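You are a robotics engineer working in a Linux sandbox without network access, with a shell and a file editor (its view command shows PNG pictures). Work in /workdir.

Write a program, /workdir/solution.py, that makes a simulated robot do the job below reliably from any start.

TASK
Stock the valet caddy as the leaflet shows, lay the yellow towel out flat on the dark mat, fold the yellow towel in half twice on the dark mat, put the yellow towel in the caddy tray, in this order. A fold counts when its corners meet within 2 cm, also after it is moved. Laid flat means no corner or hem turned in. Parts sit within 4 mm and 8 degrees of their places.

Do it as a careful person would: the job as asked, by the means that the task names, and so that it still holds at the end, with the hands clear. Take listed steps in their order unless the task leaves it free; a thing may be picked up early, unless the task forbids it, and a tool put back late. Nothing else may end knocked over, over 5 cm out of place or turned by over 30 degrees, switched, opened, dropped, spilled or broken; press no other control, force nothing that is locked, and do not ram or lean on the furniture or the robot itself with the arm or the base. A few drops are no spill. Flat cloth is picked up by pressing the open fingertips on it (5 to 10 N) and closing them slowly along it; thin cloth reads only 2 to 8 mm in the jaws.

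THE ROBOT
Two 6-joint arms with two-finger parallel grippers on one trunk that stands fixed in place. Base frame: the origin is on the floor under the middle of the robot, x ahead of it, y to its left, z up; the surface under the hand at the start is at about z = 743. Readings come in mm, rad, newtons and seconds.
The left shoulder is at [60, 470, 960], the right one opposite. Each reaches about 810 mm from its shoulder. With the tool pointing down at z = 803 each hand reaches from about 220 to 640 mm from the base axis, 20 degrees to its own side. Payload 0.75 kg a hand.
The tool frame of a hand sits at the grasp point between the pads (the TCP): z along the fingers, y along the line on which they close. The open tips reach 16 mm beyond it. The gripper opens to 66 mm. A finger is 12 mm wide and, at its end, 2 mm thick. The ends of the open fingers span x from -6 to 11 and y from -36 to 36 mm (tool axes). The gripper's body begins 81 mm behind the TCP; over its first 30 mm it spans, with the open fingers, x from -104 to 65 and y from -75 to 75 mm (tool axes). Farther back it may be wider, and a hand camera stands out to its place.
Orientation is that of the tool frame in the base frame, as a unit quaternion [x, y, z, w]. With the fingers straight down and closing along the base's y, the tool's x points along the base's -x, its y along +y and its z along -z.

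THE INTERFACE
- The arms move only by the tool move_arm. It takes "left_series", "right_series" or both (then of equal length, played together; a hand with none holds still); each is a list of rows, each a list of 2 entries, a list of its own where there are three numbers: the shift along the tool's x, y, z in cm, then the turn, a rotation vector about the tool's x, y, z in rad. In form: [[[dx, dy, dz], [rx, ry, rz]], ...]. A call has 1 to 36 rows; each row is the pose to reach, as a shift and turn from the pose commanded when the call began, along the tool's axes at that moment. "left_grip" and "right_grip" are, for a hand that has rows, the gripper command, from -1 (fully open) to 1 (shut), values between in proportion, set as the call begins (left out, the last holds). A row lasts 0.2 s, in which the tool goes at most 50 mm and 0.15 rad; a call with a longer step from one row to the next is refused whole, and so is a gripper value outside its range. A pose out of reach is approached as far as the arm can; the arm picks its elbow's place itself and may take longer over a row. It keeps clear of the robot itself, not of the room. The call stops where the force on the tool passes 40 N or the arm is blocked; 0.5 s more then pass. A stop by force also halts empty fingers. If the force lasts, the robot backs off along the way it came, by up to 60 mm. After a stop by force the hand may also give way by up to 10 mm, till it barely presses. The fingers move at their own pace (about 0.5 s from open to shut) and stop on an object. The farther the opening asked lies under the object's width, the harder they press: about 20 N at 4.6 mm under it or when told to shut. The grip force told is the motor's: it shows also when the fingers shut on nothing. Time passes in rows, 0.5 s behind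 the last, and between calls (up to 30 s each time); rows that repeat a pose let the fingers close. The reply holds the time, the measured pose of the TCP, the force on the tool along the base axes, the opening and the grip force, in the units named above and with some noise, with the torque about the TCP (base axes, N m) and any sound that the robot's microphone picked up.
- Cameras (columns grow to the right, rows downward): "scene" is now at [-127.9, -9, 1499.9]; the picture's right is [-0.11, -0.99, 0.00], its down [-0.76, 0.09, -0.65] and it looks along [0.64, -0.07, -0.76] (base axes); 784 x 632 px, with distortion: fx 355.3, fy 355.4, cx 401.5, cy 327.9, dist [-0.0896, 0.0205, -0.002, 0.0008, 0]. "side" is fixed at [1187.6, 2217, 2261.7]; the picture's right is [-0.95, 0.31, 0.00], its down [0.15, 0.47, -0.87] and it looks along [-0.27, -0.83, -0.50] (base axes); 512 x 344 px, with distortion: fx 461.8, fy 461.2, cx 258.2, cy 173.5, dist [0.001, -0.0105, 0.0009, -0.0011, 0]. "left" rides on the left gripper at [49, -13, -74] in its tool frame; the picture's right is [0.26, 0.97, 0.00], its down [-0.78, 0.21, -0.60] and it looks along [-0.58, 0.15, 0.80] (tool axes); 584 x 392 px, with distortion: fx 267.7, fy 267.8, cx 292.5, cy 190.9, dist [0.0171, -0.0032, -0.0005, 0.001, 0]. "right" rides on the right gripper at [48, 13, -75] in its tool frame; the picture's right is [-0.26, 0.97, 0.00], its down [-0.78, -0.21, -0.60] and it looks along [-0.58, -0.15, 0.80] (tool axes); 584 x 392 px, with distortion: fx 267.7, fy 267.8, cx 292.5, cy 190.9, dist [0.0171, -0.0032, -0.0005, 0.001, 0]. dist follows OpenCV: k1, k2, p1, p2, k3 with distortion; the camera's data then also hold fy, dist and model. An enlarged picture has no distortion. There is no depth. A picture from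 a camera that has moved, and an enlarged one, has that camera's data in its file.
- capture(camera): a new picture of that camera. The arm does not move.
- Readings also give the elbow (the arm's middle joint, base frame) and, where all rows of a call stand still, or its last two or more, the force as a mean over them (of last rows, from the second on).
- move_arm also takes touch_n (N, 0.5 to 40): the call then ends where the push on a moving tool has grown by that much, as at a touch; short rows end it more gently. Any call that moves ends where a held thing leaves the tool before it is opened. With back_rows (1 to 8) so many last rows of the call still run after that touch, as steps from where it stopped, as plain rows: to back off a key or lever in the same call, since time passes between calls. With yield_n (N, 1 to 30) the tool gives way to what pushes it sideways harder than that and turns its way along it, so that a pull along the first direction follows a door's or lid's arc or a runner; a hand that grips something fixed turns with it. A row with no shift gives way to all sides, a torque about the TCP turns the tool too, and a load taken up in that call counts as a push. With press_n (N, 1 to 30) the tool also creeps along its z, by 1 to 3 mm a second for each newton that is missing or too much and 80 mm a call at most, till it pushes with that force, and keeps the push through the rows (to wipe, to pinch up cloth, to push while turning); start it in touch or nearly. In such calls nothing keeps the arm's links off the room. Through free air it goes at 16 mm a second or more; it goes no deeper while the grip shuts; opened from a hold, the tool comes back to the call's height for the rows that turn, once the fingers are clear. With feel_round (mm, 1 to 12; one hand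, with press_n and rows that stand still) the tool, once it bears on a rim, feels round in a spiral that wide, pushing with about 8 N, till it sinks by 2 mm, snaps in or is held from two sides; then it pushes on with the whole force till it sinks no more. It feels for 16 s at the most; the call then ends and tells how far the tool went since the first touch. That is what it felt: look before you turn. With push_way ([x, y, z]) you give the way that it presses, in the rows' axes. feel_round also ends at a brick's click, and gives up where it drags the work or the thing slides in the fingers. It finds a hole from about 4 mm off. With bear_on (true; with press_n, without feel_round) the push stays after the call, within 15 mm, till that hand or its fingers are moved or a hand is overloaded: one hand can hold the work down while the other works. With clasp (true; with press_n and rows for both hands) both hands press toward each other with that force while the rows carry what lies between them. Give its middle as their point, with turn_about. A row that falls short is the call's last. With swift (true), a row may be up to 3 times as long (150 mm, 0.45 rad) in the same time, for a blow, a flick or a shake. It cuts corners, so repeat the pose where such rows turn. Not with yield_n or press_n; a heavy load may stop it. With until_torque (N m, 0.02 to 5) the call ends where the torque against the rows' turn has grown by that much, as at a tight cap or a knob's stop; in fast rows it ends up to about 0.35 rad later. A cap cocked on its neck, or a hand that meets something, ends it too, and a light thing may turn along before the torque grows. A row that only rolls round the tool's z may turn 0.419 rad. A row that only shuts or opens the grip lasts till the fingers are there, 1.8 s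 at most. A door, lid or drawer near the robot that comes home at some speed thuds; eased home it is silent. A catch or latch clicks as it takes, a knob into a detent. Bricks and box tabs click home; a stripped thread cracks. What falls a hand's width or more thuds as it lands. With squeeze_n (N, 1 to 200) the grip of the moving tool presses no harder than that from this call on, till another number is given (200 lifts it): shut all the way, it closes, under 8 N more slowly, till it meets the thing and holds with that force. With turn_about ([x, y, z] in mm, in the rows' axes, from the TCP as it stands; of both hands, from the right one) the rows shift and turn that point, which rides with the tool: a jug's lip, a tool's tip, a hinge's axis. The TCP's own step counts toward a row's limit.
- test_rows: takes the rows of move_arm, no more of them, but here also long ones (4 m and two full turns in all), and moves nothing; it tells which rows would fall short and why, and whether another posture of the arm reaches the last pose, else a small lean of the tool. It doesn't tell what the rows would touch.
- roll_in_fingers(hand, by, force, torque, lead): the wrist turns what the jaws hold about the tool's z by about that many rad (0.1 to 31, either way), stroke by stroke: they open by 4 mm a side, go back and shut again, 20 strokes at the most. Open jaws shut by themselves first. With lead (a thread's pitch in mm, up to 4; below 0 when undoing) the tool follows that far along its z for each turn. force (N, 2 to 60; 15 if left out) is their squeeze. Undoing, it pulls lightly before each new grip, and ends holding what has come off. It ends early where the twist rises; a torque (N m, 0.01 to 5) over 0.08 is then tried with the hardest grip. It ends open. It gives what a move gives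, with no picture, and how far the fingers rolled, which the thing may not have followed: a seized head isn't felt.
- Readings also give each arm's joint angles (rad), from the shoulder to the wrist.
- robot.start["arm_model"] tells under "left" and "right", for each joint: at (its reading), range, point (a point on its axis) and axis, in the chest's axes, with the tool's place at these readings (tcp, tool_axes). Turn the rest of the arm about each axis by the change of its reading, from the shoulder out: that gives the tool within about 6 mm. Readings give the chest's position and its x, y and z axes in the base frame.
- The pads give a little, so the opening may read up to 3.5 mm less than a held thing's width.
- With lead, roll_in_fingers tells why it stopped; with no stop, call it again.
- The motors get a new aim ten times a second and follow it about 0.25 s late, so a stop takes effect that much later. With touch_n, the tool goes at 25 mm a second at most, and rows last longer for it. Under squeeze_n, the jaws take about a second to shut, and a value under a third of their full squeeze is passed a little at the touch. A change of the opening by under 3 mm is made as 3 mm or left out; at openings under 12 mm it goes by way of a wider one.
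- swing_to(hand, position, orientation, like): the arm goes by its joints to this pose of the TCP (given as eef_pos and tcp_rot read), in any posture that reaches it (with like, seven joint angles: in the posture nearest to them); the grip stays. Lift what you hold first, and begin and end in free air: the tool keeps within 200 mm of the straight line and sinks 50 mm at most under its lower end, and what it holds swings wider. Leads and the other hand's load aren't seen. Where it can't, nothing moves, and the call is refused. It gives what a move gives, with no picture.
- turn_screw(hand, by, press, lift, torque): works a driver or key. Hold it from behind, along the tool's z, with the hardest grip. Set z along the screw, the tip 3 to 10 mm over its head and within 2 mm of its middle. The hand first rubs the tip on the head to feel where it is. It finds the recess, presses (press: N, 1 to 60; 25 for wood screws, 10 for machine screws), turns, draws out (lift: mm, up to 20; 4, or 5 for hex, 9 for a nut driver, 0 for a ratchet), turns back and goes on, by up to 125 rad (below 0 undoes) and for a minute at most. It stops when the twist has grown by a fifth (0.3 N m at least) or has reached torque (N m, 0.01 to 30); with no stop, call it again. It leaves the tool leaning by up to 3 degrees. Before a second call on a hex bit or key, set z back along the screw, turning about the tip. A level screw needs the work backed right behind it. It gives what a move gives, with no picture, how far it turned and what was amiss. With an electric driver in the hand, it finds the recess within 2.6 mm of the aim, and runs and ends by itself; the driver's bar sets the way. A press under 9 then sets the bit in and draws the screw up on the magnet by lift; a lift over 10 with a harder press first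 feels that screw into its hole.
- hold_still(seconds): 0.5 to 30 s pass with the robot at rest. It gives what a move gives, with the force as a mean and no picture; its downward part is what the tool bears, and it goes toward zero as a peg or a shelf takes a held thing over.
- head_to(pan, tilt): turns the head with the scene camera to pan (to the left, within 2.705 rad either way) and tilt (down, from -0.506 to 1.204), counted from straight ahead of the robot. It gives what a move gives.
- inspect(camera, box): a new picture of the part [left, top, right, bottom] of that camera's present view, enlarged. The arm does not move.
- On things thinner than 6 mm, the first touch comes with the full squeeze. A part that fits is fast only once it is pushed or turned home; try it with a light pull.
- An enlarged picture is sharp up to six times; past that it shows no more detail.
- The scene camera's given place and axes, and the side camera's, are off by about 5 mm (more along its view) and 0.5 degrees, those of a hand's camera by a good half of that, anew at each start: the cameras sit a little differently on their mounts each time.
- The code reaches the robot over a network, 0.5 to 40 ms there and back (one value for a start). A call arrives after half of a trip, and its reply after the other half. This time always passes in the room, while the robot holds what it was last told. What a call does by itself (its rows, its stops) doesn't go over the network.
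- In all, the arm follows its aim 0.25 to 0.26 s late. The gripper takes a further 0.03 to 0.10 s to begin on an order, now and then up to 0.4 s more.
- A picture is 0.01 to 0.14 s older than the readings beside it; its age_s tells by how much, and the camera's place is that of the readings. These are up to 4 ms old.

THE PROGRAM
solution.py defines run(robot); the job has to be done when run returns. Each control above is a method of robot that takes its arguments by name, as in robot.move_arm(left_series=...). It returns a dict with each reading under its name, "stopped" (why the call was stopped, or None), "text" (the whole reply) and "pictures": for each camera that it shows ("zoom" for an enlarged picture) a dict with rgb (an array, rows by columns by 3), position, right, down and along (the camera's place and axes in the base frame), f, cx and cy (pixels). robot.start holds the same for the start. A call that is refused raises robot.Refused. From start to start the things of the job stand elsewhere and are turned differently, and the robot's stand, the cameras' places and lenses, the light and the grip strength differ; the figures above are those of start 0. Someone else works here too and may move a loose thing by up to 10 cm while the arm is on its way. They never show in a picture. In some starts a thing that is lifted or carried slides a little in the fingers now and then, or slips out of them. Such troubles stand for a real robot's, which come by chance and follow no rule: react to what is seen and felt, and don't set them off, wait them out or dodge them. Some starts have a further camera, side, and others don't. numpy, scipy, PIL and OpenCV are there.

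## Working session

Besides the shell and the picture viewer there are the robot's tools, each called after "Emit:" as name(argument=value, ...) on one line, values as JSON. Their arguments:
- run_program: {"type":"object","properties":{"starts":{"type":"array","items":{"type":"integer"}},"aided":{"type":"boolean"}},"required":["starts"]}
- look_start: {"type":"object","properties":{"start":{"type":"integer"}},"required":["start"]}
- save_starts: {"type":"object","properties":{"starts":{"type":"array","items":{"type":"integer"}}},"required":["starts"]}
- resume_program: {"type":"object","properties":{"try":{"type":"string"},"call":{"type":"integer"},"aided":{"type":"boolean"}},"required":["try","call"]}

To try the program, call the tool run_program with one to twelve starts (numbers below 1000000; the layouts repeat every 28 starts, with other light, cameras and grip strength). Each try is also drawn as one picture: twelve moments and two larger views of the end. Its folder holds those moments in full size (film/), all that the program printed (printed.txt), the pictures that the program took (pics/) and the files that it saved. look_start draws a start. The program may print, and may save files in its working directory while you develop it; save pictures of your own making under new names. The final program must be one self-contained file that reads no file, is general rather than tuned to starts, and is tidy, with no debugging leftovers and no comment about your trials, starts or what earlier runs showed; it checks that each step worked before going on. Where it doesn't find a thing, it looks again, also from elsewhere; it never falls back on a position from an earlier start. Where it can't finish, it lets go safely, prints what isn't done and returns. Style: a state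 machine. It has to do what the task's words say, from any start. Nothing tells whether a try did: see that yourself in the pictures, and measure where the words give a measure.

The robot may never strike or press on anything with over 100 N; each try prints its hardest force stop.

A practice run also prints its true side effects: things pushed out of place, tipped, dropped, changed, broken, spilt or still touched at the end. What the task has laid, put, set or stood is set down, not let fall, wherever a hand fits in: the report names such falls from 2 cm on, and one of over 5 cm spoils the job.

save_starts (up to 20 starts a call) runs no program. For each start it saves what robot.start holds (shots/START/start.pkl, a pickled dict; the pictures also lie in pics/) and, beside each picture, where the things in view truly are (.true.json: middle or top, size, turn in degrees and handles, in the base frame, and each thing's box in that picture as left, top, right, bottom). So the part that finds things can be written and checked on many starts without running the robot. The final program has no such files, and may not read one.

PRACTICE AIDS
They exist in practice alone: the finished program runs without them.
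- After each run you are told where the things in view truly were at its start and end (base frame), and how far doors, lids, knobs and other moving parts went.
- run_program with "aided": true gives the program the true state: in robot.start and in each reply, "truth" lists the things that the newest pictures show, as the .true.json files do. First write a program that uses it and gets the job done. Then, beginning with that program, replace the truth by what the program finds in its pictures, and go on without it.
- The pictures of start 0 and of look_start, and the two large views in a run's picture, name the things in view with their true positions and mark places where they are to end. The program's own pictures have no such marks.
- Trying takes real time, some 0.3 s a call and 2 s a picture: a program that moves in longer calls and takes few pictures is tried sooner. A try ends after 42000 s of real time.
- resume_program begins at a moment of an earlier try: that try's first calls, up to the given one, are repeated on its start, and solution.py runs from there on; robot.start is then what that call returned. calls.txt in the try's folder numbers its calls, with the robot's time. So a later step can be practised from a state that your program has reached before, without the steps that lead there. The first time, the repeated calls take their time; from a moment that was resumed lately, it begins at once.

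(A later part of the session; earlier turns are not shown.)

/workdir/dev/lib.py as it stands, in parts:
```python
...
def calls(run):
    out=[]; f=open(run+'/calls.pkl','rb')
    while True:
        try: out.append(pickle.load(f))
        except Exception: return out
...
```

View /workdir/view/a.png

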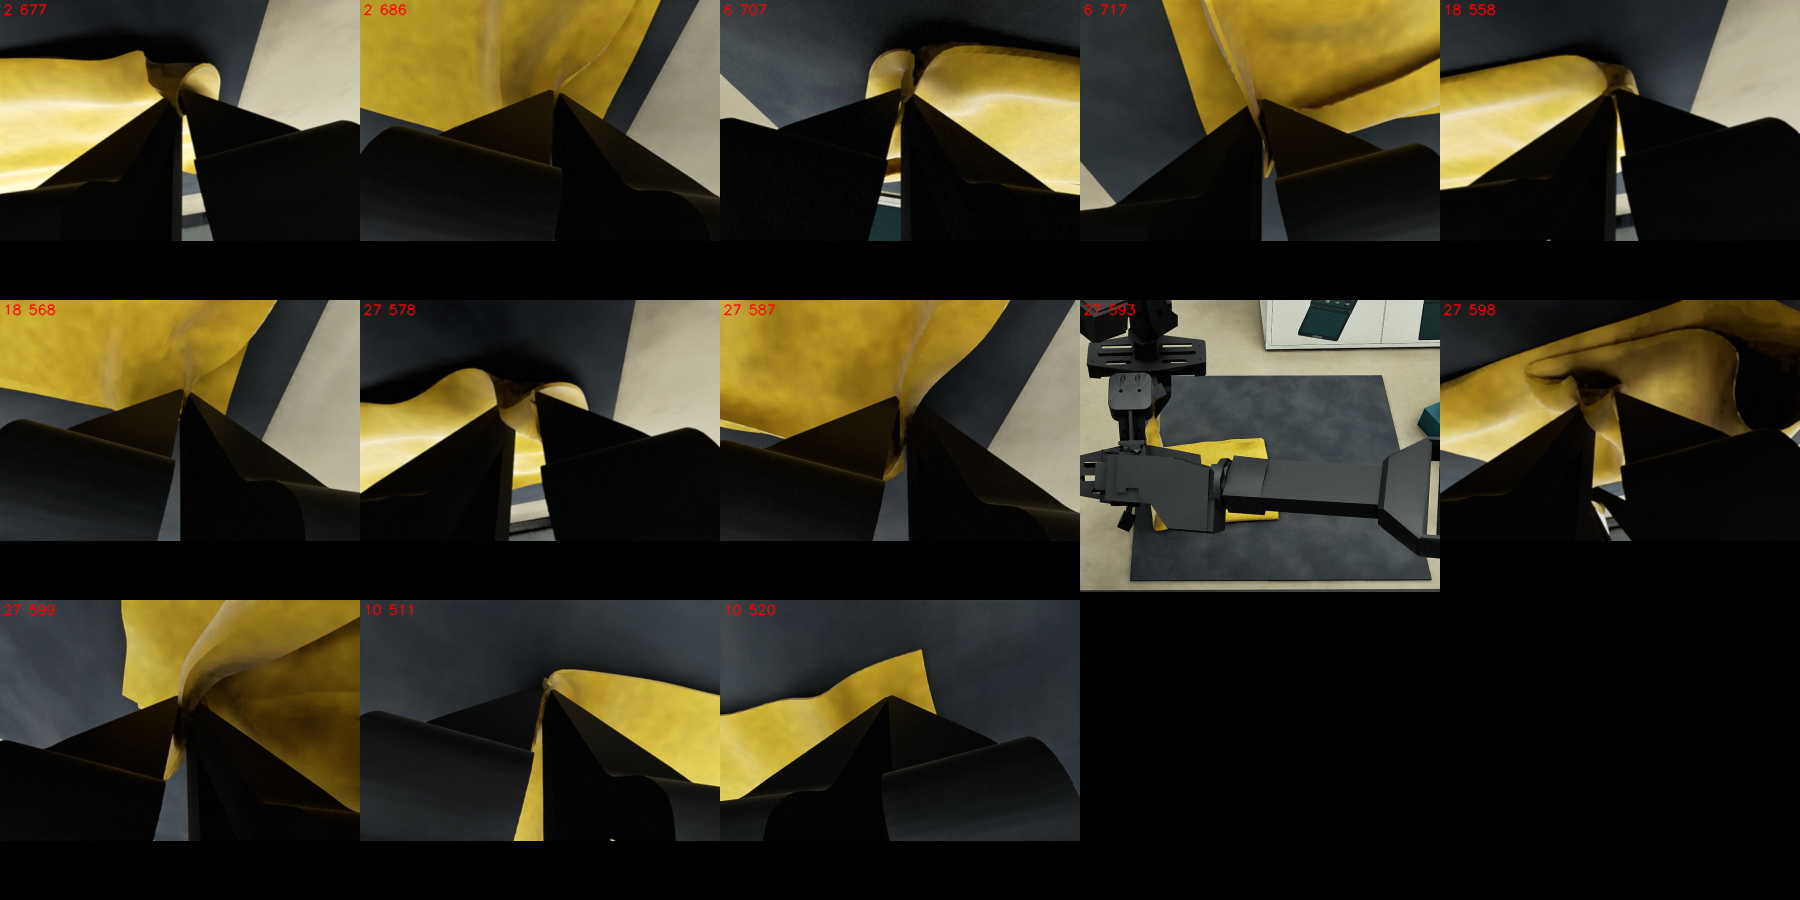

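```bash
cd /workdir; for s in 2 6 18 27; do echo == $s; awk '/== FOLD_ONCE/{c++} c==1' runs/046_start$s/log.txt | sed "$([ $s = 27 ] && echo '/TRAY/q' || echo '/FOLD1/q')" | grep -E "TOWEL (scooped|placed|rough|fold|held)|corner |pinched|tips" | sed 's/ {.*//; s/\.0\([],]\)/\1/g' | cut -d' ' -f1,4- | cut -c1-110; done; sed -n '/^def scoop/,/^def lead/p' src_044/70_cloth.py
```

```text
== 2
[579   pinched [331.2,51.8,743.9] 2.20
[581   corner [313.5,86.5] [304.6,88.5] held [334.9,57.3]
[588   pinched [322.5,-207.2,744.9] 1.70
[590   corner [303.6,-225.8] [304.7,-214] held [328.1,-207.4]
[591 TOWEL scooped [[622,63,744],[574,-244,744],[313,-229,762],[325,71,753]] open 0.91 top 763.00
[600 TOWEL placed [[503,88,744],[505,-225,744],[479,-227,763],[473,75,753]] open 0.50 top 763.00
[600 tips [484,58.4,752.7] [486,-206,752.2] [0.03,-0.04] [-0.01,-0]
[618 TOWEL rough [[503,88,744],[505,-225,744],[498,-228,750],[493,76,763]] open 0.50 top 763.00
[667 TOWEL fold1 [[503,88,744],[506,-226,744],[493,-227,750],[500,79,758]] open 0.50 top 758.00
== 6
[607   pinched [323.7,195.9,745.4] 1.90
[609   corner [301.7,222.4] [302.5,226.6] held [324.7,199.1]
[617   pinched [318.9,-63.8,746.3] 2.30
[619   corner [299.2,-90.1] [300.7,-91.3] held [324,-66]
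[620 TOWEL scooped [[605,210,757],[603,-102,745],[310,-80,746],[326,212,754]] open 0.93 top 765.00
[629 TOWEL placed [[488,201,746],[468,-110,745],[436,-90,748],[471,197,752]] open 0.47 top 762.00
[629 tips [469.5,183,753.5] [449.9,-79.4,752.9] [-0.01,0.01] [-0.01,-0.01]
[647 TOWEL rough [[484,201,754],[468,-110,745],[426,-100,754],[459,194,763]] open 0.47 top 763.00
[697 TOWEL fold1 [[484,201,754],[468,-110,745],[472,-103,769],[444,191,762]] open 0.46 top 769.00
== 18
[462   pinched [323.9,64.2,745.9] 2.00
[464   corner [302.2,91.1] [304.5,89.3] held [324.5,67.6]
[471   pinched [315.3,-217.3,744.8] 2.50
[473   corner [297.4,-237.8] [299,-237] held [320.8,-215.9]
[474 TOWEL scooped [[615,82,746],[601,-227,754],[317,-224,744],[322,90,762]] open 0.93 top 765.00
[483 TOWEL placed [[500,74,746],[480,-230,753],[479,-225,752],[478,81,761]] open 0.49 top 764.00
[483 tips [479.5,57.2,752.8] [470.5,-223,752.6] [0.03,-0.03] [-0.01,-0.01]
[501 TOWEL rough [[500,74,745],[480,-231,753],[472,-224,766],[492,78,750]] open 0.49 top 772.00
[548 TOWEL fold1 [[500,74,746],[479,-231,754],[473,-225,765],[490,74,749]] open 0.49 top 770.00
== 27
[478   pinched [315.4,64.4,744.9] 2.30
[480   corner [290.5,91.2] [299.7,96.4] held [320.9,65.6]
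[487   pinched [326,-192.3,745.1] 2.30
[489   corner [295.6,-221.3] [302.7,-220.1] held [328.8,-195]
[490 TOWEL scooped [[586,95,751],[599,-208,744],[316,-222,756],[308,82,753]] open 0.90 top 767.00
[499 TOWEL placed [[463,87,750],[474,-217,744],[441,-223,752],[436,78,751]] open 0.50 top 763.00
[499 tips [446.3,62.4,751.6] [451.4,-196.3,751.2] [-0,0] [-0.01,-0]
[518 TOWEL rough [[463,87,751],[474,-217,744],[462,-219,761],[447,81,759]] open 0.50 top 762.00
[568 TOWEL fold1 [[463,88,749],[474,-217,744],[465,-218,753],[455,81,756]] open 0.50 top 761.00
[576   pinched [342,73,752.1] 9.40
[578   corner [314.1,91.1] [314,92.4] held [342,66]
[585   pinched [453.6,60.7,745.2] 5.10
[587   corner [474,90.2] [473.1,88.6] held [450.8,57.7]
[588 TOWEL scooped [[455,60,763],[471,-217,744],[462,-218,752],[453,64,765]] open 0.46 top 775.00
[597 TOWEL placed [[475,-69,770],[490,-99,744],[483,-105,748],[476,-66,766]] open 0.23 top 782.00
[597 tips [366.9,-34.9,756.2] [474,-73.8,760.1] [0.66,0.02] [0.34,-0.45]
[609 TOWEL rough [[478,-76,777],[490,-99,744],[483,-105,748],[477,-80,777]] open 0.24 top 777.00
[633 TOWEL fold2 [[496,-93,765],[490,-99,744],[484,-107,746],[497,-102,759]] open 0.24 top 770.00
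[644   pinched [488.6,-92,743.7] 10.10
[647 TOWEL held3 [[493,-94,774],[489,-97,763],[485,-98,763],[498,-96,783]] open 0.22 top 798.00
def scoop(rig, arm, place, inward):
    """Holds the cloth down with one fingertip while the other sweeps its edge up against it."""
    press_down(rig, arm, place, PINCH_OPENING)
    close_on(rig, arm, PINCH_OPENING / 2 * inward)


def lead(rig, tracks, yaws=None, leans=None, speed=130.0, pause=1):
```

```bash
cd /workdir; cat exp/p1.py; cut -c1-200 runs/045_start1/log.txt | head -40; cd dev; python3 - <<'E'
from lib import *
C=calls('/workdir/runs/046_start18')
for n,name,kw,r in C:
    if n in (566,570):
        print(n,[l for l in r['text'].split('\n') if 'reach' in l]); print({k:r[k] for k in r if 'eef' in k or 'joint' in k or 'elbow' in k})
E
```

```text
def main(robot):
    rig=Rig(robot); L,R=rig.arms
    def P(x,y,z,yaw,lean): t=np.array([x,y,z],float); return Place(t,yaw,np.array(lean,float)).with_tip(t)
    rig.rest(L); rig.rest(R)
    rig.go({L:P(440,60,850,0,(0,-.1)),R:P(300,-40,900,0,(.6,0))},opening=0.0)
    def test(d):
        kw={}
        for arm,pl in d.items():
            origin,axes,_=arm.forward(arm.joints+arm.lag); j=arm.solve(pl,slack=.1)
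            if j is None: return 'x'
            tcp,tool,_=arm.forward(j); kw[arm.name+'_series']=[[(axes.T@(tcp-origin)/10).tolist(),turn_of(axes.T@tool).tolist()]]
        t=robot.test_rows(**kw)['text']
        if 'fall short' in t: trace(t[:300].replace('\n',' '))
        return '#' if 'fall short' in t else '.'
    for fl in ((0,-.35),(.15,-.2),(.28,-.42)):
        for yaw in (0,.15):
            print('far',fl,yaw,*[f'{ln}:'+''.join(test({L:P(441,-22,757,0,fl),R:P(441-sp,-22,757,yaw,ln*heading(yaw))}) for sp in (80,90,100,110,120,130)) for ln in (.5,.65,.8)])
    for yaw in (0,.15,.3):
        print('deck',yaw,*[f'{ln}:'+''.join(test({L:P(460,200,900,0,(0,0)),R:P(x,60,744,yaw,ln*heading(yaw))}) for x in (270,280,290,300,310,320,330)) for ln in (.55,.65,.75,.85)])
    rig.go({L:P(441,-22,800,0,(.15,-.2)),R:P(300,-22,800,0,(.65,0))})
    for sp in (130,120,110,100,90,80):
        try:
            rig._keep_apart=lambda w:None
            print(sp,rig.move({R:P(441-sp,-22,800,0,(.65,0))},speed=40,pause=2),np.round(L.place.tip-R.place.tip),round(hands_apart(L.place,R.place)))
        except Trouble as t: print(t)
    snap('hands',np.array([400,-20,860.]),(120,120,100)); keep('side',View(robot.inspect(camera='side',box=[220,110,340,220])['pictures']['zoom']))
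run=guarded(main)
[41 8s 9r] left hand would fall short: row 1 (row 1: the arm would meet the other arm; short by 5.0 mm and 0.0 rad; another posture of the arm reaches the last pose)
[58 8s 11r] left hand would fall short: row 1 (row 1: the arm would meet the other arm; short by 11.0 mm and 0.017 rad; another posture of the arm reaches the last pose) right hand would fall short: r
[76 8s 12r] left hand would fall short: row 1 (row 1: the arm would meet the other arm; short by 7.0 mm and 0.035 rad; another posture of the arm reaches the last pose)
[94 8s 13r] left hand would fall short: row 1 (row 1: the arm would meet the other arm; short by 10.0 mm and 0.035 rad; another posture of the arm reaches the last pose)
[112 8s 15r] right hand would fall short: row 1 (row 1: the arm would meet the robot's body; short by 44.0 mm and 0.017 rad; no clear posture reaches the last pose from here; it does with the tool tur
[119 8s 15r] right hand would fall short: row 1 (row 1: the arm would meet the robot's body; short by 54.0 mm and 0.017 rad; no clear posture reaches the last pose from here; it does with the tool tur
[120 8s 15r] right hand would fall short: row 1 (row 1: the arm would meet the robot's body; short by 29.0 mm and 0.017 rad; no clear posture reaches the last pose from here; it does with the tool tur
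[126 8s 16r] right hand would fall short: row 1 (row 1: the arm would meet the robot's body; short by 65.0 mm and 0.052 rad; no clear posture reaches the last pose from here; it does with the tool tur
[127 8s 16r] right hand would fall short: row 1 (row 1: the arm would meet the robot's body; short by 48.0 mm and 0.035 rad; no clear posture reaches the last pose from here; it does with the tool tur
[133 8s 16r] right hand would fall short: row 1 (row 1: the arm would meet the robot's body; short by 73.0 mm and 0.105 rad; no clear posture reaches the last pose from here)
[134 8s 16r] right hand would fall short: row 1 (row 1: the arm would meet the robot's body; short by 68.0 mm and 0.105 rad; no clear posture reaches the last pose from here; it does with the tool tur
[135 8s 16r] right hand would fall short: row 1 (row 1: the arm would meet the robot's body; short by 8.0 mm and 0.017 rad; no clear posture reaches the last pose from here; it does with the tool turn
[136 8s 16r] right hand would fall short: row 1 (row 1: the arm would meet the robot's body; short by 8.0 mm and 0.017 rad; no clear posture reaches the last pose from here; it does with the tool turn
[137 8s 17r] right hand would fall short: row 1 (row 1: the arm would meet the robot's body; short by 8.0 mm and 0.017 rad; another posture of the arm reaches the last pose)
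[140 8s 17r] right hand would fall short: row 1 (row 1: the arm would meet the robot's body; short by 45.0 mm and 0.035 rad; no clear posture reaches the last pose from here; it does with the tool tur
[141 8s 17r] right hand would fall short: row 1 (row 1: the arm would meet the robot's body; short by 4.0 mm and 0.0 rad; another posture of the arm reaches the last pose)
[147 8s 17r] right hand would fall short: row 1 (row 1: the arm would meet the robot's body; short by 55.0 mm and 0.052 rad; no clear posture reaches the last pose from here; it does with the tool tur
[148 8s 17r] right hand would fall short: row 1 (row 1: the arm would meet the robot's body; short by 32.0 mm and 0.035 rad; no clear posture reaches the last pose from here; it does with the tool tur
[154 8s 18r] right hand would fall short: row 1 (row 1: the arm would meet the robot's body; short by 64.0 mm and 0.07 rad; no clear posture reaches the last pose from here; it does with the tool turn
[155 8s 18r] right hand would fall short: row 1 (row 1: the arm would meet the robot's body; short by 54.0 mm and 0.07 rad; no clear posture reaches the last pose from here; it does with the tool turn
[161 8s 19r] right hand would fall short: row 1 (row 1: the arm would meet the robot's body; short by 72.0 mm and 0.105 rad; no clear posture reaches the last pose from here)
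[162 8s 19r] right hand would fall short: row 1 (row 1: the arm would meet the robot's body; short by 69.0 mm and 0.105 rad; no clear posture reaches the last pose from here; it does with the tool tur
[163 8s 19r] right hand would fall short: row 1 (row 1: the arm would meet the robot's body; short by 10.0 mm and 0.017 rad; no clear posture reaches the last pose from here; it does with the tool tur
[164 8s 19r] right hand would fall short: row 1 (row 1: the arm would meet the robot's body; short by 10.0 mm and 0.017 rad; another posture of the arm reaches the last pose)
[165 8s 19r] right hand would fall short: row 1 (row 1: the arm would meet the robot's body; short by 8.0 mm and 0.017 rad; another posture of the arm reaches the last pose)
[166 8s 19r] right hand would fall short: row 1 (row 1: the arm would meet the robot's body; short by 4.0 mm and 0.0 rad; another posture of the arm reaches the last pose)
[168 8s 19r] right hand would fall short: row 1 (row 1: the arm would meet the robot's body; short by 43.0 mm and 0.07 rad; no clear posture reaches the last pose from here; it does with the tool turn
[175 8s 20r] right hand would fall short: row 1 (row 1: the arm would meet the robot's body; short by 55.0 mm and 0.087 rad; no clear posture reaches the last pose from here; it does with the tool tur
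[176 8s 20r] right hand would fall short: row 1 (row 1: the arm would meet the robot's body; short by 24.0 mm and 0.035 rad; no clear posture reaches the last pose from here; it does with the tool tur
[182 8s 20r] right hand would fall short: row 1 (row 1: the arm would meet the robot's body; short by 64.0 mm and 0.122 rad; no clear posture reaches the last pose from here; it does with the tool tur
[183 8s 20r] right hand would fall short: row 1 (row 1: the arm would meet the robot's body; short by 46.0 mm and 0.087 rad; no clear posture reaches the last pose from here; it does with the tool tur
[189 8s 21r] right hand would fall short: row 1 (row 1: the arm would meet the robot's body; short by 72.0 mm and 0.157 rad; no clear posture reaches the last pose from here; it does with the tool tur
[190 8s 21r] right hand would fall short: row 1 (row 1: the arm would meet the robot's body; short by 67.0 mm and 0.157 rad; no clear posture reaches the last pose from here; it does with the tool tur
[191 8s 21r] right hand would fall short: row 1 (row 1: the arm would meet the robot's body; short by 10.0 mm and 0.017 rad; no clear posture reaches the last pose from here; it does with the tool tur
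[192 8s 21r] right hand would fall short: row 1 (row 1: the arm would meet the robot's body; short by 10.0 mm and 0.017 rad; another posture of the arm reaches the last pose)
[193 8s 21r] right hand would fall short: row 1 (row 1: the arm would meet the robot's body; short by 10.0 mm and 0.017 rad; another posture of the arm reaches the last pose)
[204 19s 30r] end
566 ["left hand out of reach, approached as far as the arm can: row 3 (row 3: the arm would meet the robot's body; short by 1.0 mm and 0.0 rad)"]
{'left_eef_pos': [483.4, 58.2, 761.2], 'left_joint angles': [0.796, 1.127, 0.0, 0.695, -0.075, 1.304, 0.75], 'left_elbow': [267.2, 258.0, 1035.0], 'right_eef_pos': [352.9, 49.5, 767.7], 'right_joint angles': [1.222, 0.967, 0.0, 1.11, -0.66, 0.92, 1.545], 'right_elbow': [156.2, -206.0, 1081.1], "left joints allow a turn about the tool's z of": [1.745, -2.269]}
570 ['left hand out of reach, approached as far as the arm can: row 13 (row 13: the arm would meet the other arm; short by 12.0 mm and 0.0 rad)', 'right hand out of reach, approached as far as the arm can: row 13 (row 13: the arm would meet the other arm; short by 7.0 mm and 0.035 rad)']
{'left_eef_pos': [478.9, 73.1, 926.1], 'left_joint angles': [0.782, 0.824, 0.0, 0.731, -0.07, 1.504, 0.74], 'left_elbow': [245.1, 286.1, 1120.0], 'right_eef_pos': [357.9, 75.7, 931.3], 'right_joint angles': [1.222, 0.843, 0.0, 0.777, -0.511, 1.269, 1.236], 'right_elbow': [149.9, -222.2, 1115.0], "left joints allow a turn about the tool's z of": [3.665, -2.269], "right joints allow a turn about the tool's z of": [1.745, -4.189]}
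```

```bash
cd /workdir && wc -l src/* && cat src/00_head* src/10_geometry* src/20_arm*
```

```text
    32 src/00_head.py
   179 src/10_geometry.py
   332 src/20_arm.py
   140 src/30_calibration.py
   293 src/40_kit.py
   238 src/50_handling.py
   201 src/60_towel.py
   194 src/70_cloth.py
   226 src/80_stock.py
   382 src/90_towel_job.py
  2217 total
"""Stocks the valet caddy, then spreads, folds and stows the yellow towel."""
import copy
import itertools
import math
import re
from collections import Counter
from contextlib import suppress
from dataclasses import dataclass, field, replace
from enum import Enum, auto

import cv2
import numpy as np
from scipy import ndimage
from scipy.optimize import least_squares, linear_sum_assignment
from scipy.spatial.transform import Rotation

# Lengths are in mm and angles in rad, in the robot's base frame unless noted.
UP = np.array([0.0, 0.0, 1.0])
MAT_Z = 743.0
BENCH_Z = 740.0
MAT_HALF = np.array([200.0, 210.0])
WORK_AREA = np.array([[-235.0, -480.0], [200.0, 548.0]])    # the bench, from the mat's middle
DECK_X, DECK_Z = 170.0, 835.0       # front edge and top of the robot's own deck
TIP = 16.0                          # the fingertips reach this far beyond the TCP
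FULL_OPENING = 66.0
TRAVEL_Z = 1010.0                   # a held bottle clears the standing ones


class Trouble(Exception):
    """A step did not work out; the state machine decides what to do about it."""


# ---------------------------------------------------------------- geometry

def turned(vector):
    """The rotation matrix of a rotation vector."""
    return cv2.Rodrigues(np.asarray(vector, float))[0]


def turn_of(matrix):
    """The rotation vector of a rotation matrix."""
    return Rotation.from_matrix(matrix).as_rotvec()


def length(vector):
    return np.linalg.norm(vector, axis=-1)


def unit(vector):
    vector = np.asarray(vector, float)
    return vector / (length(vector)[..., None] + 1e-9)


def wrap(angle):
    return (angle + math.pi) % (2 * math.pi) - math.pi


def bearing(vector):
    return math.atan2(vector[1], vector[0])


def heading(angle):
    return np.stack([np.cos(angle), np.sin(angle)], -1)


def across(vector):
    """A plane vector turned a quarter turn to the left."""
    vector = np.asarray(vector, float)
    return np.stack([-vector[..., 1], vector[..., 0]], -1)


def at(xy, z):
    """Plane points raised to the height z."""
    xy = np.asarray(xy, float)[..., :2]
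    return np.concatenate([xy, np.broadcast_to(z, xy.shape[:-1])[..., None]], -1)


@dataclass
class Frame:
    """A position and heading on the bench."""
    origin: np.ndarray
    yaw: float

    def world(self, local):
        local = np.asarray(local, float)
        x = heading(self.yaw)
        return self.origin + local[..., :1] * x + local[..., 1:2] * across(x)

    def local(self, world):
        x = heading(self.yaw)
        offset = np.asarray(world, float)[..., :2] - self.origin
        return np.stack([offset @ x, offset @ across(x)], -1)


@dataclass
class Place:
    """A tool pose: the TCP, the heading the hand camera looks in when the fingers point
    down, and the lean of the fingers from the vertical (direction times angle)."""
    point: np.ndarray
    yaw: float
    lean: np.ndarray = field(default_factory=lambda: np.zeros(2))

    @property
    def axes(self):
        tilt = turned([self.lean[1], -self.lean[0], 0.0])
        return tilt @ turned(self.yaw * UP) @ np.diag([-1.0, 1.0, -1.0])

    @property
    def tip(self):
        return self.point + TIP * self.axes[:, 2]

    def world(self, local):
        return self.point + np.asarray(local, float) @ self.axes.T

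    def local(self, world):
        return (np.asarray(world, float) - self.point) @ self.axes

    def shifted(self, shift):
        return replace(self, point=self.point + shift)

    def at_height(self, z):
        return replace(self, point=at(self.point, z))

    def with_tip(self, tip):
        return self.shifted(tip - self.tip)

    def toward(self, other, share):
        return Place(self.point + share * (other.point - self.point),
                     self.yaw + share * (other.yaw - self.yaw),
                     self.lean + share * (other.lean - self.lean))


class View:
    """A picture with the place and lens of the camera that took it."""

    def __init__(self, picture):
        self.rgb = np.ascontiguousarray(picture["rgb"])
        self.origin = np.array(picture["position"], float)
        u, _, v = np.linalg.svd(np.array([picture["right"], picture["down"], picture["along"]]))
        self.axes = (u @ v).T
        self.lens = np.array([[picture["f"], 0, picture["cx"]],
                              [0, picture.get("fy", picture["f"]), picture["cy"]], [0, 0, 1.0]])
        self.distortion = np.array(picture.get("dist", np.zeros(5)), float)
        self.size = np.array(self.rgb.shape[1::-1])
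        self.free = np.ones(self.rgb.shape[:2], bool)       # not hidden by the fingers

    def project(self, points):
        local = (np.asarray(points, float) - self.origin) @ self.axes
        depth = np.maximum(local[..., 2], 1e-3)
        x, y = local[..., 0] / depth, local[..., 1] / depth
        square = np.minimum(x * x + y * y, 4.0)
        k1, k2, p1, p2, k3 = self.distortion
        gain = 1 + square * (k1 + square * (k2 + square * k3))
        x, y = np.clip(x, -9, 9), np.clip(y, -9, 9)
        u = x * gain + 2 * p1 * x * y + p2 * (square + 2 * x * x)
        v = y * gain + 2 * p2 * x * y + p1 * (square + 2 * y * y)
        return np.stack([u, v], -1) * self.lens.diagonal()[:2] + self.lens[:2, 2]

    def sight(self, pixels):
        """The directions of pixels in the camera's own axes."""
        pixels = np.asarray(pixels, float)
        flat = cv2.undistortPoints(pixels.reshape(-1, 1, 2), self.lens, self.distortion)
        return at(flat.reshape(pixels.shape), 1.0)

    def on_level(self, pixels, z):
        rays = self.sight(pixels) @ self.axes.T
        return self.origin + rays * ((z - self.origin[2]) / np.minimum(rays[..., 2:], -1e-3))

    def sample(self, image, points, outside=0.0):
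        return pick(image, self.project(points), outside)

    def behind(self, bodies):
        """A copy in which convex bodies, each given by points, hide a part of the picture."""
        hidden = np.zeros(self.free.shape, np.uint8)
        for points in bodies:
            pixels = self.project(points).clip(-5000, 5000).round().astype(np.int32)
            cv2.fillConvexPoly(hidden, cv2.convexHull(pixels), 1)
        view = copy.copy(self)
        view.free = self.free & ~grown(hidden, 0.02 * self.lens[0, 0])
        return view

    def sees(self, points):
        return self.sample(self.free.astype(np.float32), points) > 0.99


def pick(image, pixels, outside=0.0):
    """The values of an image at fractional pixels."""
    image = np.asarray(image, np.float32)
    flat = np.asarray(pixels, np.float32).reshape(-1, 2)
    count = len(flat)
    grid = np.resize(flat, (count // 1024 + 1, 1024, 2)) if count else np.zeros((1, 1, 2), np.float32)
    values = cv2.remap(image, grid, None, cv2.INTER_LINEAR, borderValue=(outside,) * 4)
    return values.reshape(-1, *image.shape[2:])[:count].reshape(pixels.shape[:-1] + image.shape[2:])


def blurred(image, sigma):
    return cv2.GaussianBlur(np.asarray(image, np.float32), (0, 0), sigma)


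def disc(radius):
    return cv2.getStructuringElement(cv2.MORPH_ELLIPSE, (2 * int(radius) + 1,) * 2)


def grown(mask, radius):
    return cv2.dilate(mask.astype(np.uint8), disc(radius)) > 0


def shrunk(mask, radius):
    return cv2.erode(mask.astype(np.uint8), disc(radius)) > 0


# ---------------------------------------------------------------- the arms

class Arm:
    """One arm's kinematics, with its calibrated joint offsets and its joints' friction."""

    JOINTS = [0, 1, 3, 4, 5, 6]
    LAG_RISING = np.array([3.0, 10.0, 8.0, 3.0, 2.0, 4.0]) / 1000
    LAG_FALLING = np.array([-3.0, -25.0, -6.0, -3.0, -9.0, -4.0]) / 1000
    LOWEST = np.array([-2.0, -1.2, 0.55, -1.5, 0.2, -2.9])
    HIGHEST = np.array([2.0, 1.15, 2.7, 1.5, 2.1, 2.9])

    def __init__(self, name, start):
        model, chest = start["arm_model"][name], np.array(start["chest position"])
        self.name = name
        self.side = 1.0 if name == "left" else -1.0
        self.home = np.array(model["at"])[self.JOINTS]
        self.home_axes = unit(np.array(model["axis"])[self.JOINTS])
        self.home_points = np.array(model["point"])[self.JOINTS] + chest
        self.home_tcp = np.array(model["tcp"]) + chest
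        self.home_tool = Rotation.from_matrix(np.array(model["tool_axes"]).T).as_matrix()
        self.shoulder = self.home_points[1]
        self.offsets = np.zeros(6)      # true joint angles less the readings
        self.mount = np.zeros(6)        # the camera's shift and turn on its mount
        self.lag = np.zeros(6)          # commanded joint angles less the readings
        self.gains = np.ones(3)         # the camera's white balance
        self.load = None                # the part that the fingers hold
        self.read(start)
        self.eye_point = self.eye(View(start["pictures"][name]))[0]

    def read(self, reply):
        rough = np.array(reply[self.name + "_joint angles"])[self.JOINTS]
        self.told_point = np.array(reply[self.name + "_eef_pos"])
        self.told_axes = Rotation.from_quat(reply[self.name + "_tcp_rot"]).as_matrix()
        self.joints = self.refine(self.told_point, self.told_axes, rough)[0]
        self.width = reply[self.name + "_width"]
        self.force = np.array(reply[self.name + "_contact_force"])

    def forward(self, joints):
        """The TCP, the tool's axes and the Jacobian at these joint angles."""
        turn, shift = np.eye(3), np.zeros(3)
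        axes, points = [], []
        for axis, point, angle in zip(self.home_axes, self.home_points, joints - self.home):
            axes.append(turn @ axis)
            points.append(turn @ point + shift)
            turn = turn @ turned(axis * angle)
            shift = points[-1] - turn @ point
        tcp = turn @ self.home_tcp + shift
        jacobian = np.hstack([np.cross(axes, tcp - np.array(points)), axes]).T
        return tcp, turn @ self.home_tool, jacobian

    def refine(self, point, axes, joints):
        for _ in range(20):
            tcp, tool, jacobian = self.forward(joints)
            error = np.r_[point - tcp, turn_of(axes @ tool.T)]
            if length(error[:3]) < 0.05 and length(error[3:]) < 2e-4:
                return joints, True
            step = np.linalg.lstsq(jacobian, error, rcond=None)[0]
            joints = joints + step * min(1.0, 0.5 / np.abs(step).max())
        return joints, False

    def azimuth(self, point):
        return bearing(point[:2] - self.shoulder[:2])

    def solve(self, place, slack=0.0):
        """The joint readings that truly put the tool at a place; None if it is out of reach."""
        axes = place.axes
        wrist = place.point - length(self.home_tcp - self.home_points[4]) * axes[:, 2]
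        if length(wrist - self.shoulder) > length(np.diff(self.home_points[[1, 2, 4]], axis=0)).sum():
            return None
        azimuth = self.azimuth(wrist)
        seed = np.array([-self.side * azimuth, 0.3, 1.3, 0.0, 1.2, self.side * (place.yaw - azimuth)])
        joints, found = self.refine(place.point, axes, seed)
        joints = joints - self.offsets
        within = np.all(joints > self.LOWEST - slack) and np.all(joints < self.HIGHEST + slack)
        return joints if found and within else None

    def reaches(self, *places):
        return all(self.solve(place) is not None for place in places)

    @property
    def place(self):
        """Where the tool truly is."""
        tcp, axes, _ = self.forward(self.joints + self.offsets)
        lean = unit(axes[:2, 2]) * math.acos(np.clip(-axes[2, 2], -1, 1))
        upright = turned([-lean[1], lean[0], 0.0]) @ axes
        near = self.side * (self.joints[5] + self.joints[3] - self.joints[0])
        return Place(tcp, near + wrap(bearing(-upright[:, 0]) - near), lean)

    def lag_after(self, lag, step):
        """The friction's lag once the joints have been asked to turn by a step."""
        share = np.clip(np.abs(step) / 0.003, 0, 1)
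        falling = self.LAG_FALLING.copy()
        falling[1] *= length(self.told_point[:2] - self.shoulder[:2]) / 330
        return lag + share * (np.where(step > 0, self.LAG_RISING, falling) - lag)

    def camera(self, joints, eye, offsets, mount):
        """The true origin and axes of the hand camera; eye is its told place on the tool."""
        tcp, axes, _ = self.forward(joints + offsets)
        return tcp + axes @ (eye[0] + mount[:3]), axes @ turned(mount[3:]) @ eye[1]

    def eye(self, view):
        return self.told_axes.T @ (view.origin - self.told_point), self.told_axes.T @ view.axes

    def finger_outlines(self):
        """For each finger, points in the tool's axes whose hull encloses it."""
        half = self.width / 2
        shape = np.array([[x, y, z] for z, xs, ys in FINGER_SECTIONS for x in xs for y in ys])
        return [(shape + [0, half, 0]) * [1, side, 1] for side in (1, -1)]

    def leaning(self, point, yaw=None, most=0.7, spare=12.0):
        """The most upright place, leaning away from the shoulder, that reaches a point."""
        way = unit(point[:2] - self.shoulder[:2])
        for angle in np.arange(0.0, most + 0.01, 0.05):
            place = Place(np.array(point, float), bearing(way) if yaw is None else yaw, way * angle)
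            if self.reaches(place.shifted(at(way * spare, spare))):
                return place
        raise Trouble(f"the {self.name} hand does not reach {np.round(point)}")

    def aimed(self, target, distance, yaw, lean):
        """The place from which the camera sees a target just beyond the open fingertips."""
        axes = Place(target, yaw, lean).axes
        return Place(target - axes @ (self.eye_point + distance * SIGHT_LINE), yaw, lean)

    def viewpoints(self, target, distance, lowest):
        """Places from which to look down on a target, the best first and each from another side."""
        azimuth, found = self.azimuth(target), []
        for roll in (0.0, 0.8, -0.8, 1.6, -1.6, 2.4, -2.4):
            for outward in np.arange(0.0, 0.9, 0.1):
                lean = outward * heading(azimuth) - 0.3 * heading(azimuth + roll)
                place = self.aimed(target, distance, azimuth + roll, lean)
                if place.point[2] > lowest and self.reaches(place, self.aimed(target, distance, azimuth + roll, 0.9 * lean)):
                    found.append((outward + 0.05 * abs(place.yaw - self.place.yaw), place))
                    break
        return [place for _, place in sorted(found, key=lambda pair: pair[0])]

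    def within_reach(self, place):
        """A place in free air, leaning further out or in if that is needed to reach it."""
        way = unit(place.point[:2] - self.shoulder[:2])
        for angle in sorted(0.05 * np.arange(-10, 29), key=lambda angle: abs(angle - 0.01)):
            leant = replace(place, lean=place.lean + way * angle)
            if self.reaches(leant, leant.shifted(at(way * 8, 0.0))):
                return leant
        raise Trouble(f"the {self.name} hand does not reach {np.round(place.point)}")


SIGHT_LINE = np.array([-0.32, 0.0, 0.947])      # in the tool's axes
# A finger's cross sections in the tool's axes: z, its extent in x, and in y beyond the pad.
FINGER_SECTIONS = [(17.0, (-5.0, 7.0), (0.0, 3.0)),
                   (-14.0, (-8.0, 15.0), (0.0, 14.0)),
                   (-36.0, (-11.0, 17.0), (0.0, 38.0)),
                   (-70.0, (-16.0, 15.0), (0.0, 36.0))]
# The gripper's body as boxes in the tool's axes: its rail, its motor, its stalk and the camera.
BODY = np.array([[[-25.0, -75.0, -111.0], [42.0, 75.0, -81.0]],
                 [[-28.0, -40.0, -170.0], [28.0, 40.0, -111.0]],
                 [[-104.0, -25.0, -150.0], [-28.0, 25.0, -95.0]],
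                 [[35.0, -25.0, -90.0], [65.0, 25.0, -62.0]]])
BODY_POINTS = np.array([point for box in BODY for point in itertools.product(*np.linspace(*box, 6).T)])


def hands_apart(first, second):
    """The gap between the bodies of two hands at their places."""
    points = np.vstack([a.local(b.world(BODY_POINTS)) for a, b in ((first, second), (second, first))])[:, None]
    return float(length(np.maximum(BODY[:, 0] - points, points - BODY[:, 1]).clip(0)).min())


class Rig:
    """The robot's controls in terms of true places."""

    def __init__(self, robot):
        self.robot = robot
        self.left, self.right = self.arms = [Arm(name, robot.start) for name in ("left", "right")]

    def other(self, arm):
        return self.right if arm is self.left else self.left

    def _read(self, reply):
        for arm in self.arms:
            arm.read(reply)
        return reply

    def wait(self, seconds):
        self._read(self.robot.hold_still(seconds=seconds))

    @staticmethod
    def _steps(paths, speed):
        """The paths cut into rows, with the same number of rows for each arm."""
        steps = {arm: [] for arm in paths}
        starts = {arm: arm.place for arm in paths}
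        for goals in zip(*paths.values()):
            goals = dict(zip(paths, goals))
            count = max(max(length(goal.point - starts[arm].point),
                            330 * length(turn_of(goal.axes @ starts[arm].axes.T)),
                            330 * abs(goal.yaw - starts[arm].yaw))
                        for arm, goal in goals.items()) / (0.2 * speed)
            count = max(1, math.ceil(count))
            for arm, goal in goals.items():
                steps[arm] += [starts[arm].toward(goal, (i + 1) / count) for i in range(count)]
            starts = goals
        return steps

    def _keep_apart(self, ways):
        now = {arm: arm.place for arm in self.arms}
        least = min(5.0, hands_apart(*now.values()) - 2)
        for places in zip(*ways.values()):
            if hands_apart(*{**now, **dict(zip(ways, places))}.values()) < least:
                raise Trouble("the hands would meet")

    def move(self, paths, speed=200.0, opening=None, pause=0, **options):
        """Takes each arm through its places (mm a second); returns why it stopped, or None."""
        paths = {arm: path if isinstance(path, list) else [path] for arm, path in paths.items()}
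        plans, ways = {}, self._steps(paths, speed)
        self._keep_apart(ways)
        for arm, steps in ways.items():
            plans[arm] = [arm.solve(step, slack=0.1) for step in steps + steps[-1:] * pause]
            if any(joints is None for joints in plans[arm]):
                raise Trouble(f"a way is out of the {arm.name} hand's reach")
        first, count = 0, len(next(iter(plans.values())))
        while first < count:
            call = dict(options)
            lags = {}
            for arm, plan in plans.items():
                call[arm.name + "_series"], lags[arm] = self._rows(arm, plan[first:first + 36])
            stopped = self._call(call, plans, opening)
            for arm, lag in lags.items():
                arm.lag = lag * (0.0 if stopped else 1.0)
            brushed = re.search(r"row (\d+).*left the tool", stopped or "")
            if stopped and (not brushed or any(arm.load for arm in plans)):
                return stopped
            first += max(1, int(brushed[1]) - 1) if brushed else 36     # cloth that slides off is no hindrance
        short = any(length(arm.place.point - path[-1].point) > 25 for arm, path in paths.items())
        return "a hand fell short" if short else None

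    @staticmethod
    def _rows(arm, plan):
        """Rows that lead the joints by their friction's lag, and the lag at their end."""
        origin, axes, _ = arm.forward(arm.joints + arm.lag)
        rows, lag, last = [], arm.lag, arm.joints
        shift, turn = np.zeros(3), np.eye(3)
        for joints in plan:
            lag, last = arm.lag_after(lag, joints - last), joints
            tcp, tool, _ = arm.forward(joints + lag)
            step, swing = axes.T @ (tcp - origin) - shift, turn_of(turn.T @ axes.T @ tool)
            share = 1 / max(1.0, length(step) / 49, length(swing) / 0.147)
            shift, turn = shift + share * step, turn @ turned(share * swing)
            rows.append([(shift / 10).tolist(), turn_of(turn).tolist()])
        return rows, lag

    def _call(self, call, arms, opening):
        if opening is not None:
            for arm in arms:
                call[arm.name + "_grip"] = float(np.clip(1 - 2 * opening / FULL_OPENING, -1, 1))
        try:
            return self._read(self.robot.move_arm(**call))["stopped"]
        except self.robot.Refused as refusal:
            raise Trouble(f"a move was refused: {refusal}") from None

    def allows(self, arm, place):
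        """Whether the robot lets a hand go straight to a place, which may be near its own deck."""
        origin, axes, _ = arm.forward(arm.joints + arm.lag)
        joints = arm.solve(place, slack=0.1)
        if joints is None:
            return False
        tcp, tool, _ = arm.forward(joints)
        row = [(axes.T @ (tcp - origin) / 10).tolist(), turn_of(axes.T @ tool).tolist()]
        return "fall short" not in self.robot.test_rows(**{arm.name + "_series": [row]})["text"]

    def stay(self, arms, rows=1, opening=None, **options):
        """Rows that stand still, to work the fingers or to press."""
        call = {arm.name + "_series": [[[0, 0, 0], [0, 0, 0]]] * rows for arm in arms}
        return self._call({**call, **options}, arms, opening)

    def press(self, shifts, force, rows, opening=None, **options):
        """Presses hands down while each slides by its shift in all but the last two rows."""
        call = {"press_n": force}
        for arm, shift in shifts.items():
            step = at(shift, 0.0) @ arm.told_axes / 10
            call[arm.name + "_series"] = [[(min(1.0, row / (rows - 2)) * step).tolist(), [0, 0, 0]]
                                          for row in range(1, rows + 1)]
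        call["push_way"] = unit(sum(-UP @ arm.told_axes for arm in shifts)).tolist()
        return self._call({**call, **options}, list(shifts), opening)

    def go(self, paths, **options):
        """A move that has to reach its end."""
        stopped = self.move(paths, **options)
        if stopped:
            raise Trouble(f"a move ended early: {stopped}")

    def settle(self, arm, goal, spot=np.zeros(3), within=1.0, tries=3):
        """Corrects sideways until a spot that rides with the tool stands where the goal has it."""
        for _ in range(tries):
            here = arm.place
            miss = (goal.world(spot) - here.world(spot))[:2]
            trace('  settle', miss, here.point[2] - goal.point[2], length(here.lean - goal.lean) * 1000)  # dev
            if length(miss) < within:
                return
            self.go({arm: here.shifted(at(0.8 * miss, -0.7))}, pause=3)

    def travel(self, arm, goal, height=TRAVEL_Z, **options):
        """Goes up, over and down to a place."""
        here = arm.place
        path = [goal]
        if goal.point[2] < height - 5:
            path.insert(0, arm.within_reach(goal.at_height(height)))
        if here.point[2] < height - 15:
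            path.insert(0, arm.within_reach(here.at_height(height)))
        self.go({arm: path}, **options)

    def rest(self, arm):
        """Draws a hand back to its own side, out of the other's way."""
        goal = Place(at(arm.shoulder[:2] + [270.0, 0.0], TRAVEL_Z + 40), 0.0)
        if length(arm.place.point - goal.point) > 60:
            self.travel(arm, goal)

    def _true_view(self, arm, picture):
        view = View(picture)
        view.rgb = cv2.transform(view.rgb, np.diag(arm.gains))
        view.joints, view.eye = arm.joints, arm.eye(view)
        view.origin, view.axes = arm.camera(arm.joints, view.eye, arm.offsets, arm.mount)
        return view.behind([arm.place.world(outline) for outline in arm.finger_outlines()])

    def look(self, arm):
        return self._true_view(arm, self.robot.capture(camera=arm.name)["pictures"][arm.name])

    def enlarge(self, arm, view, points, margin=0.0):
        """An enlarged picture of the part of a present view that holds the points."""
        pixels = view.project(points).reshape(-1, 2)
        low = np.clip(pixels.min(0) - margin, 0, view.size - 12)
        high = np.clip(pixels.max(0) + margin, low + 10, view.size - 1)
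        reply = self.robot.inspect(camera=arm.name, box=[int(v) for v in (*low, *high)])
        return self._true_view(arm, reply["pictures"]["zoom"])
```

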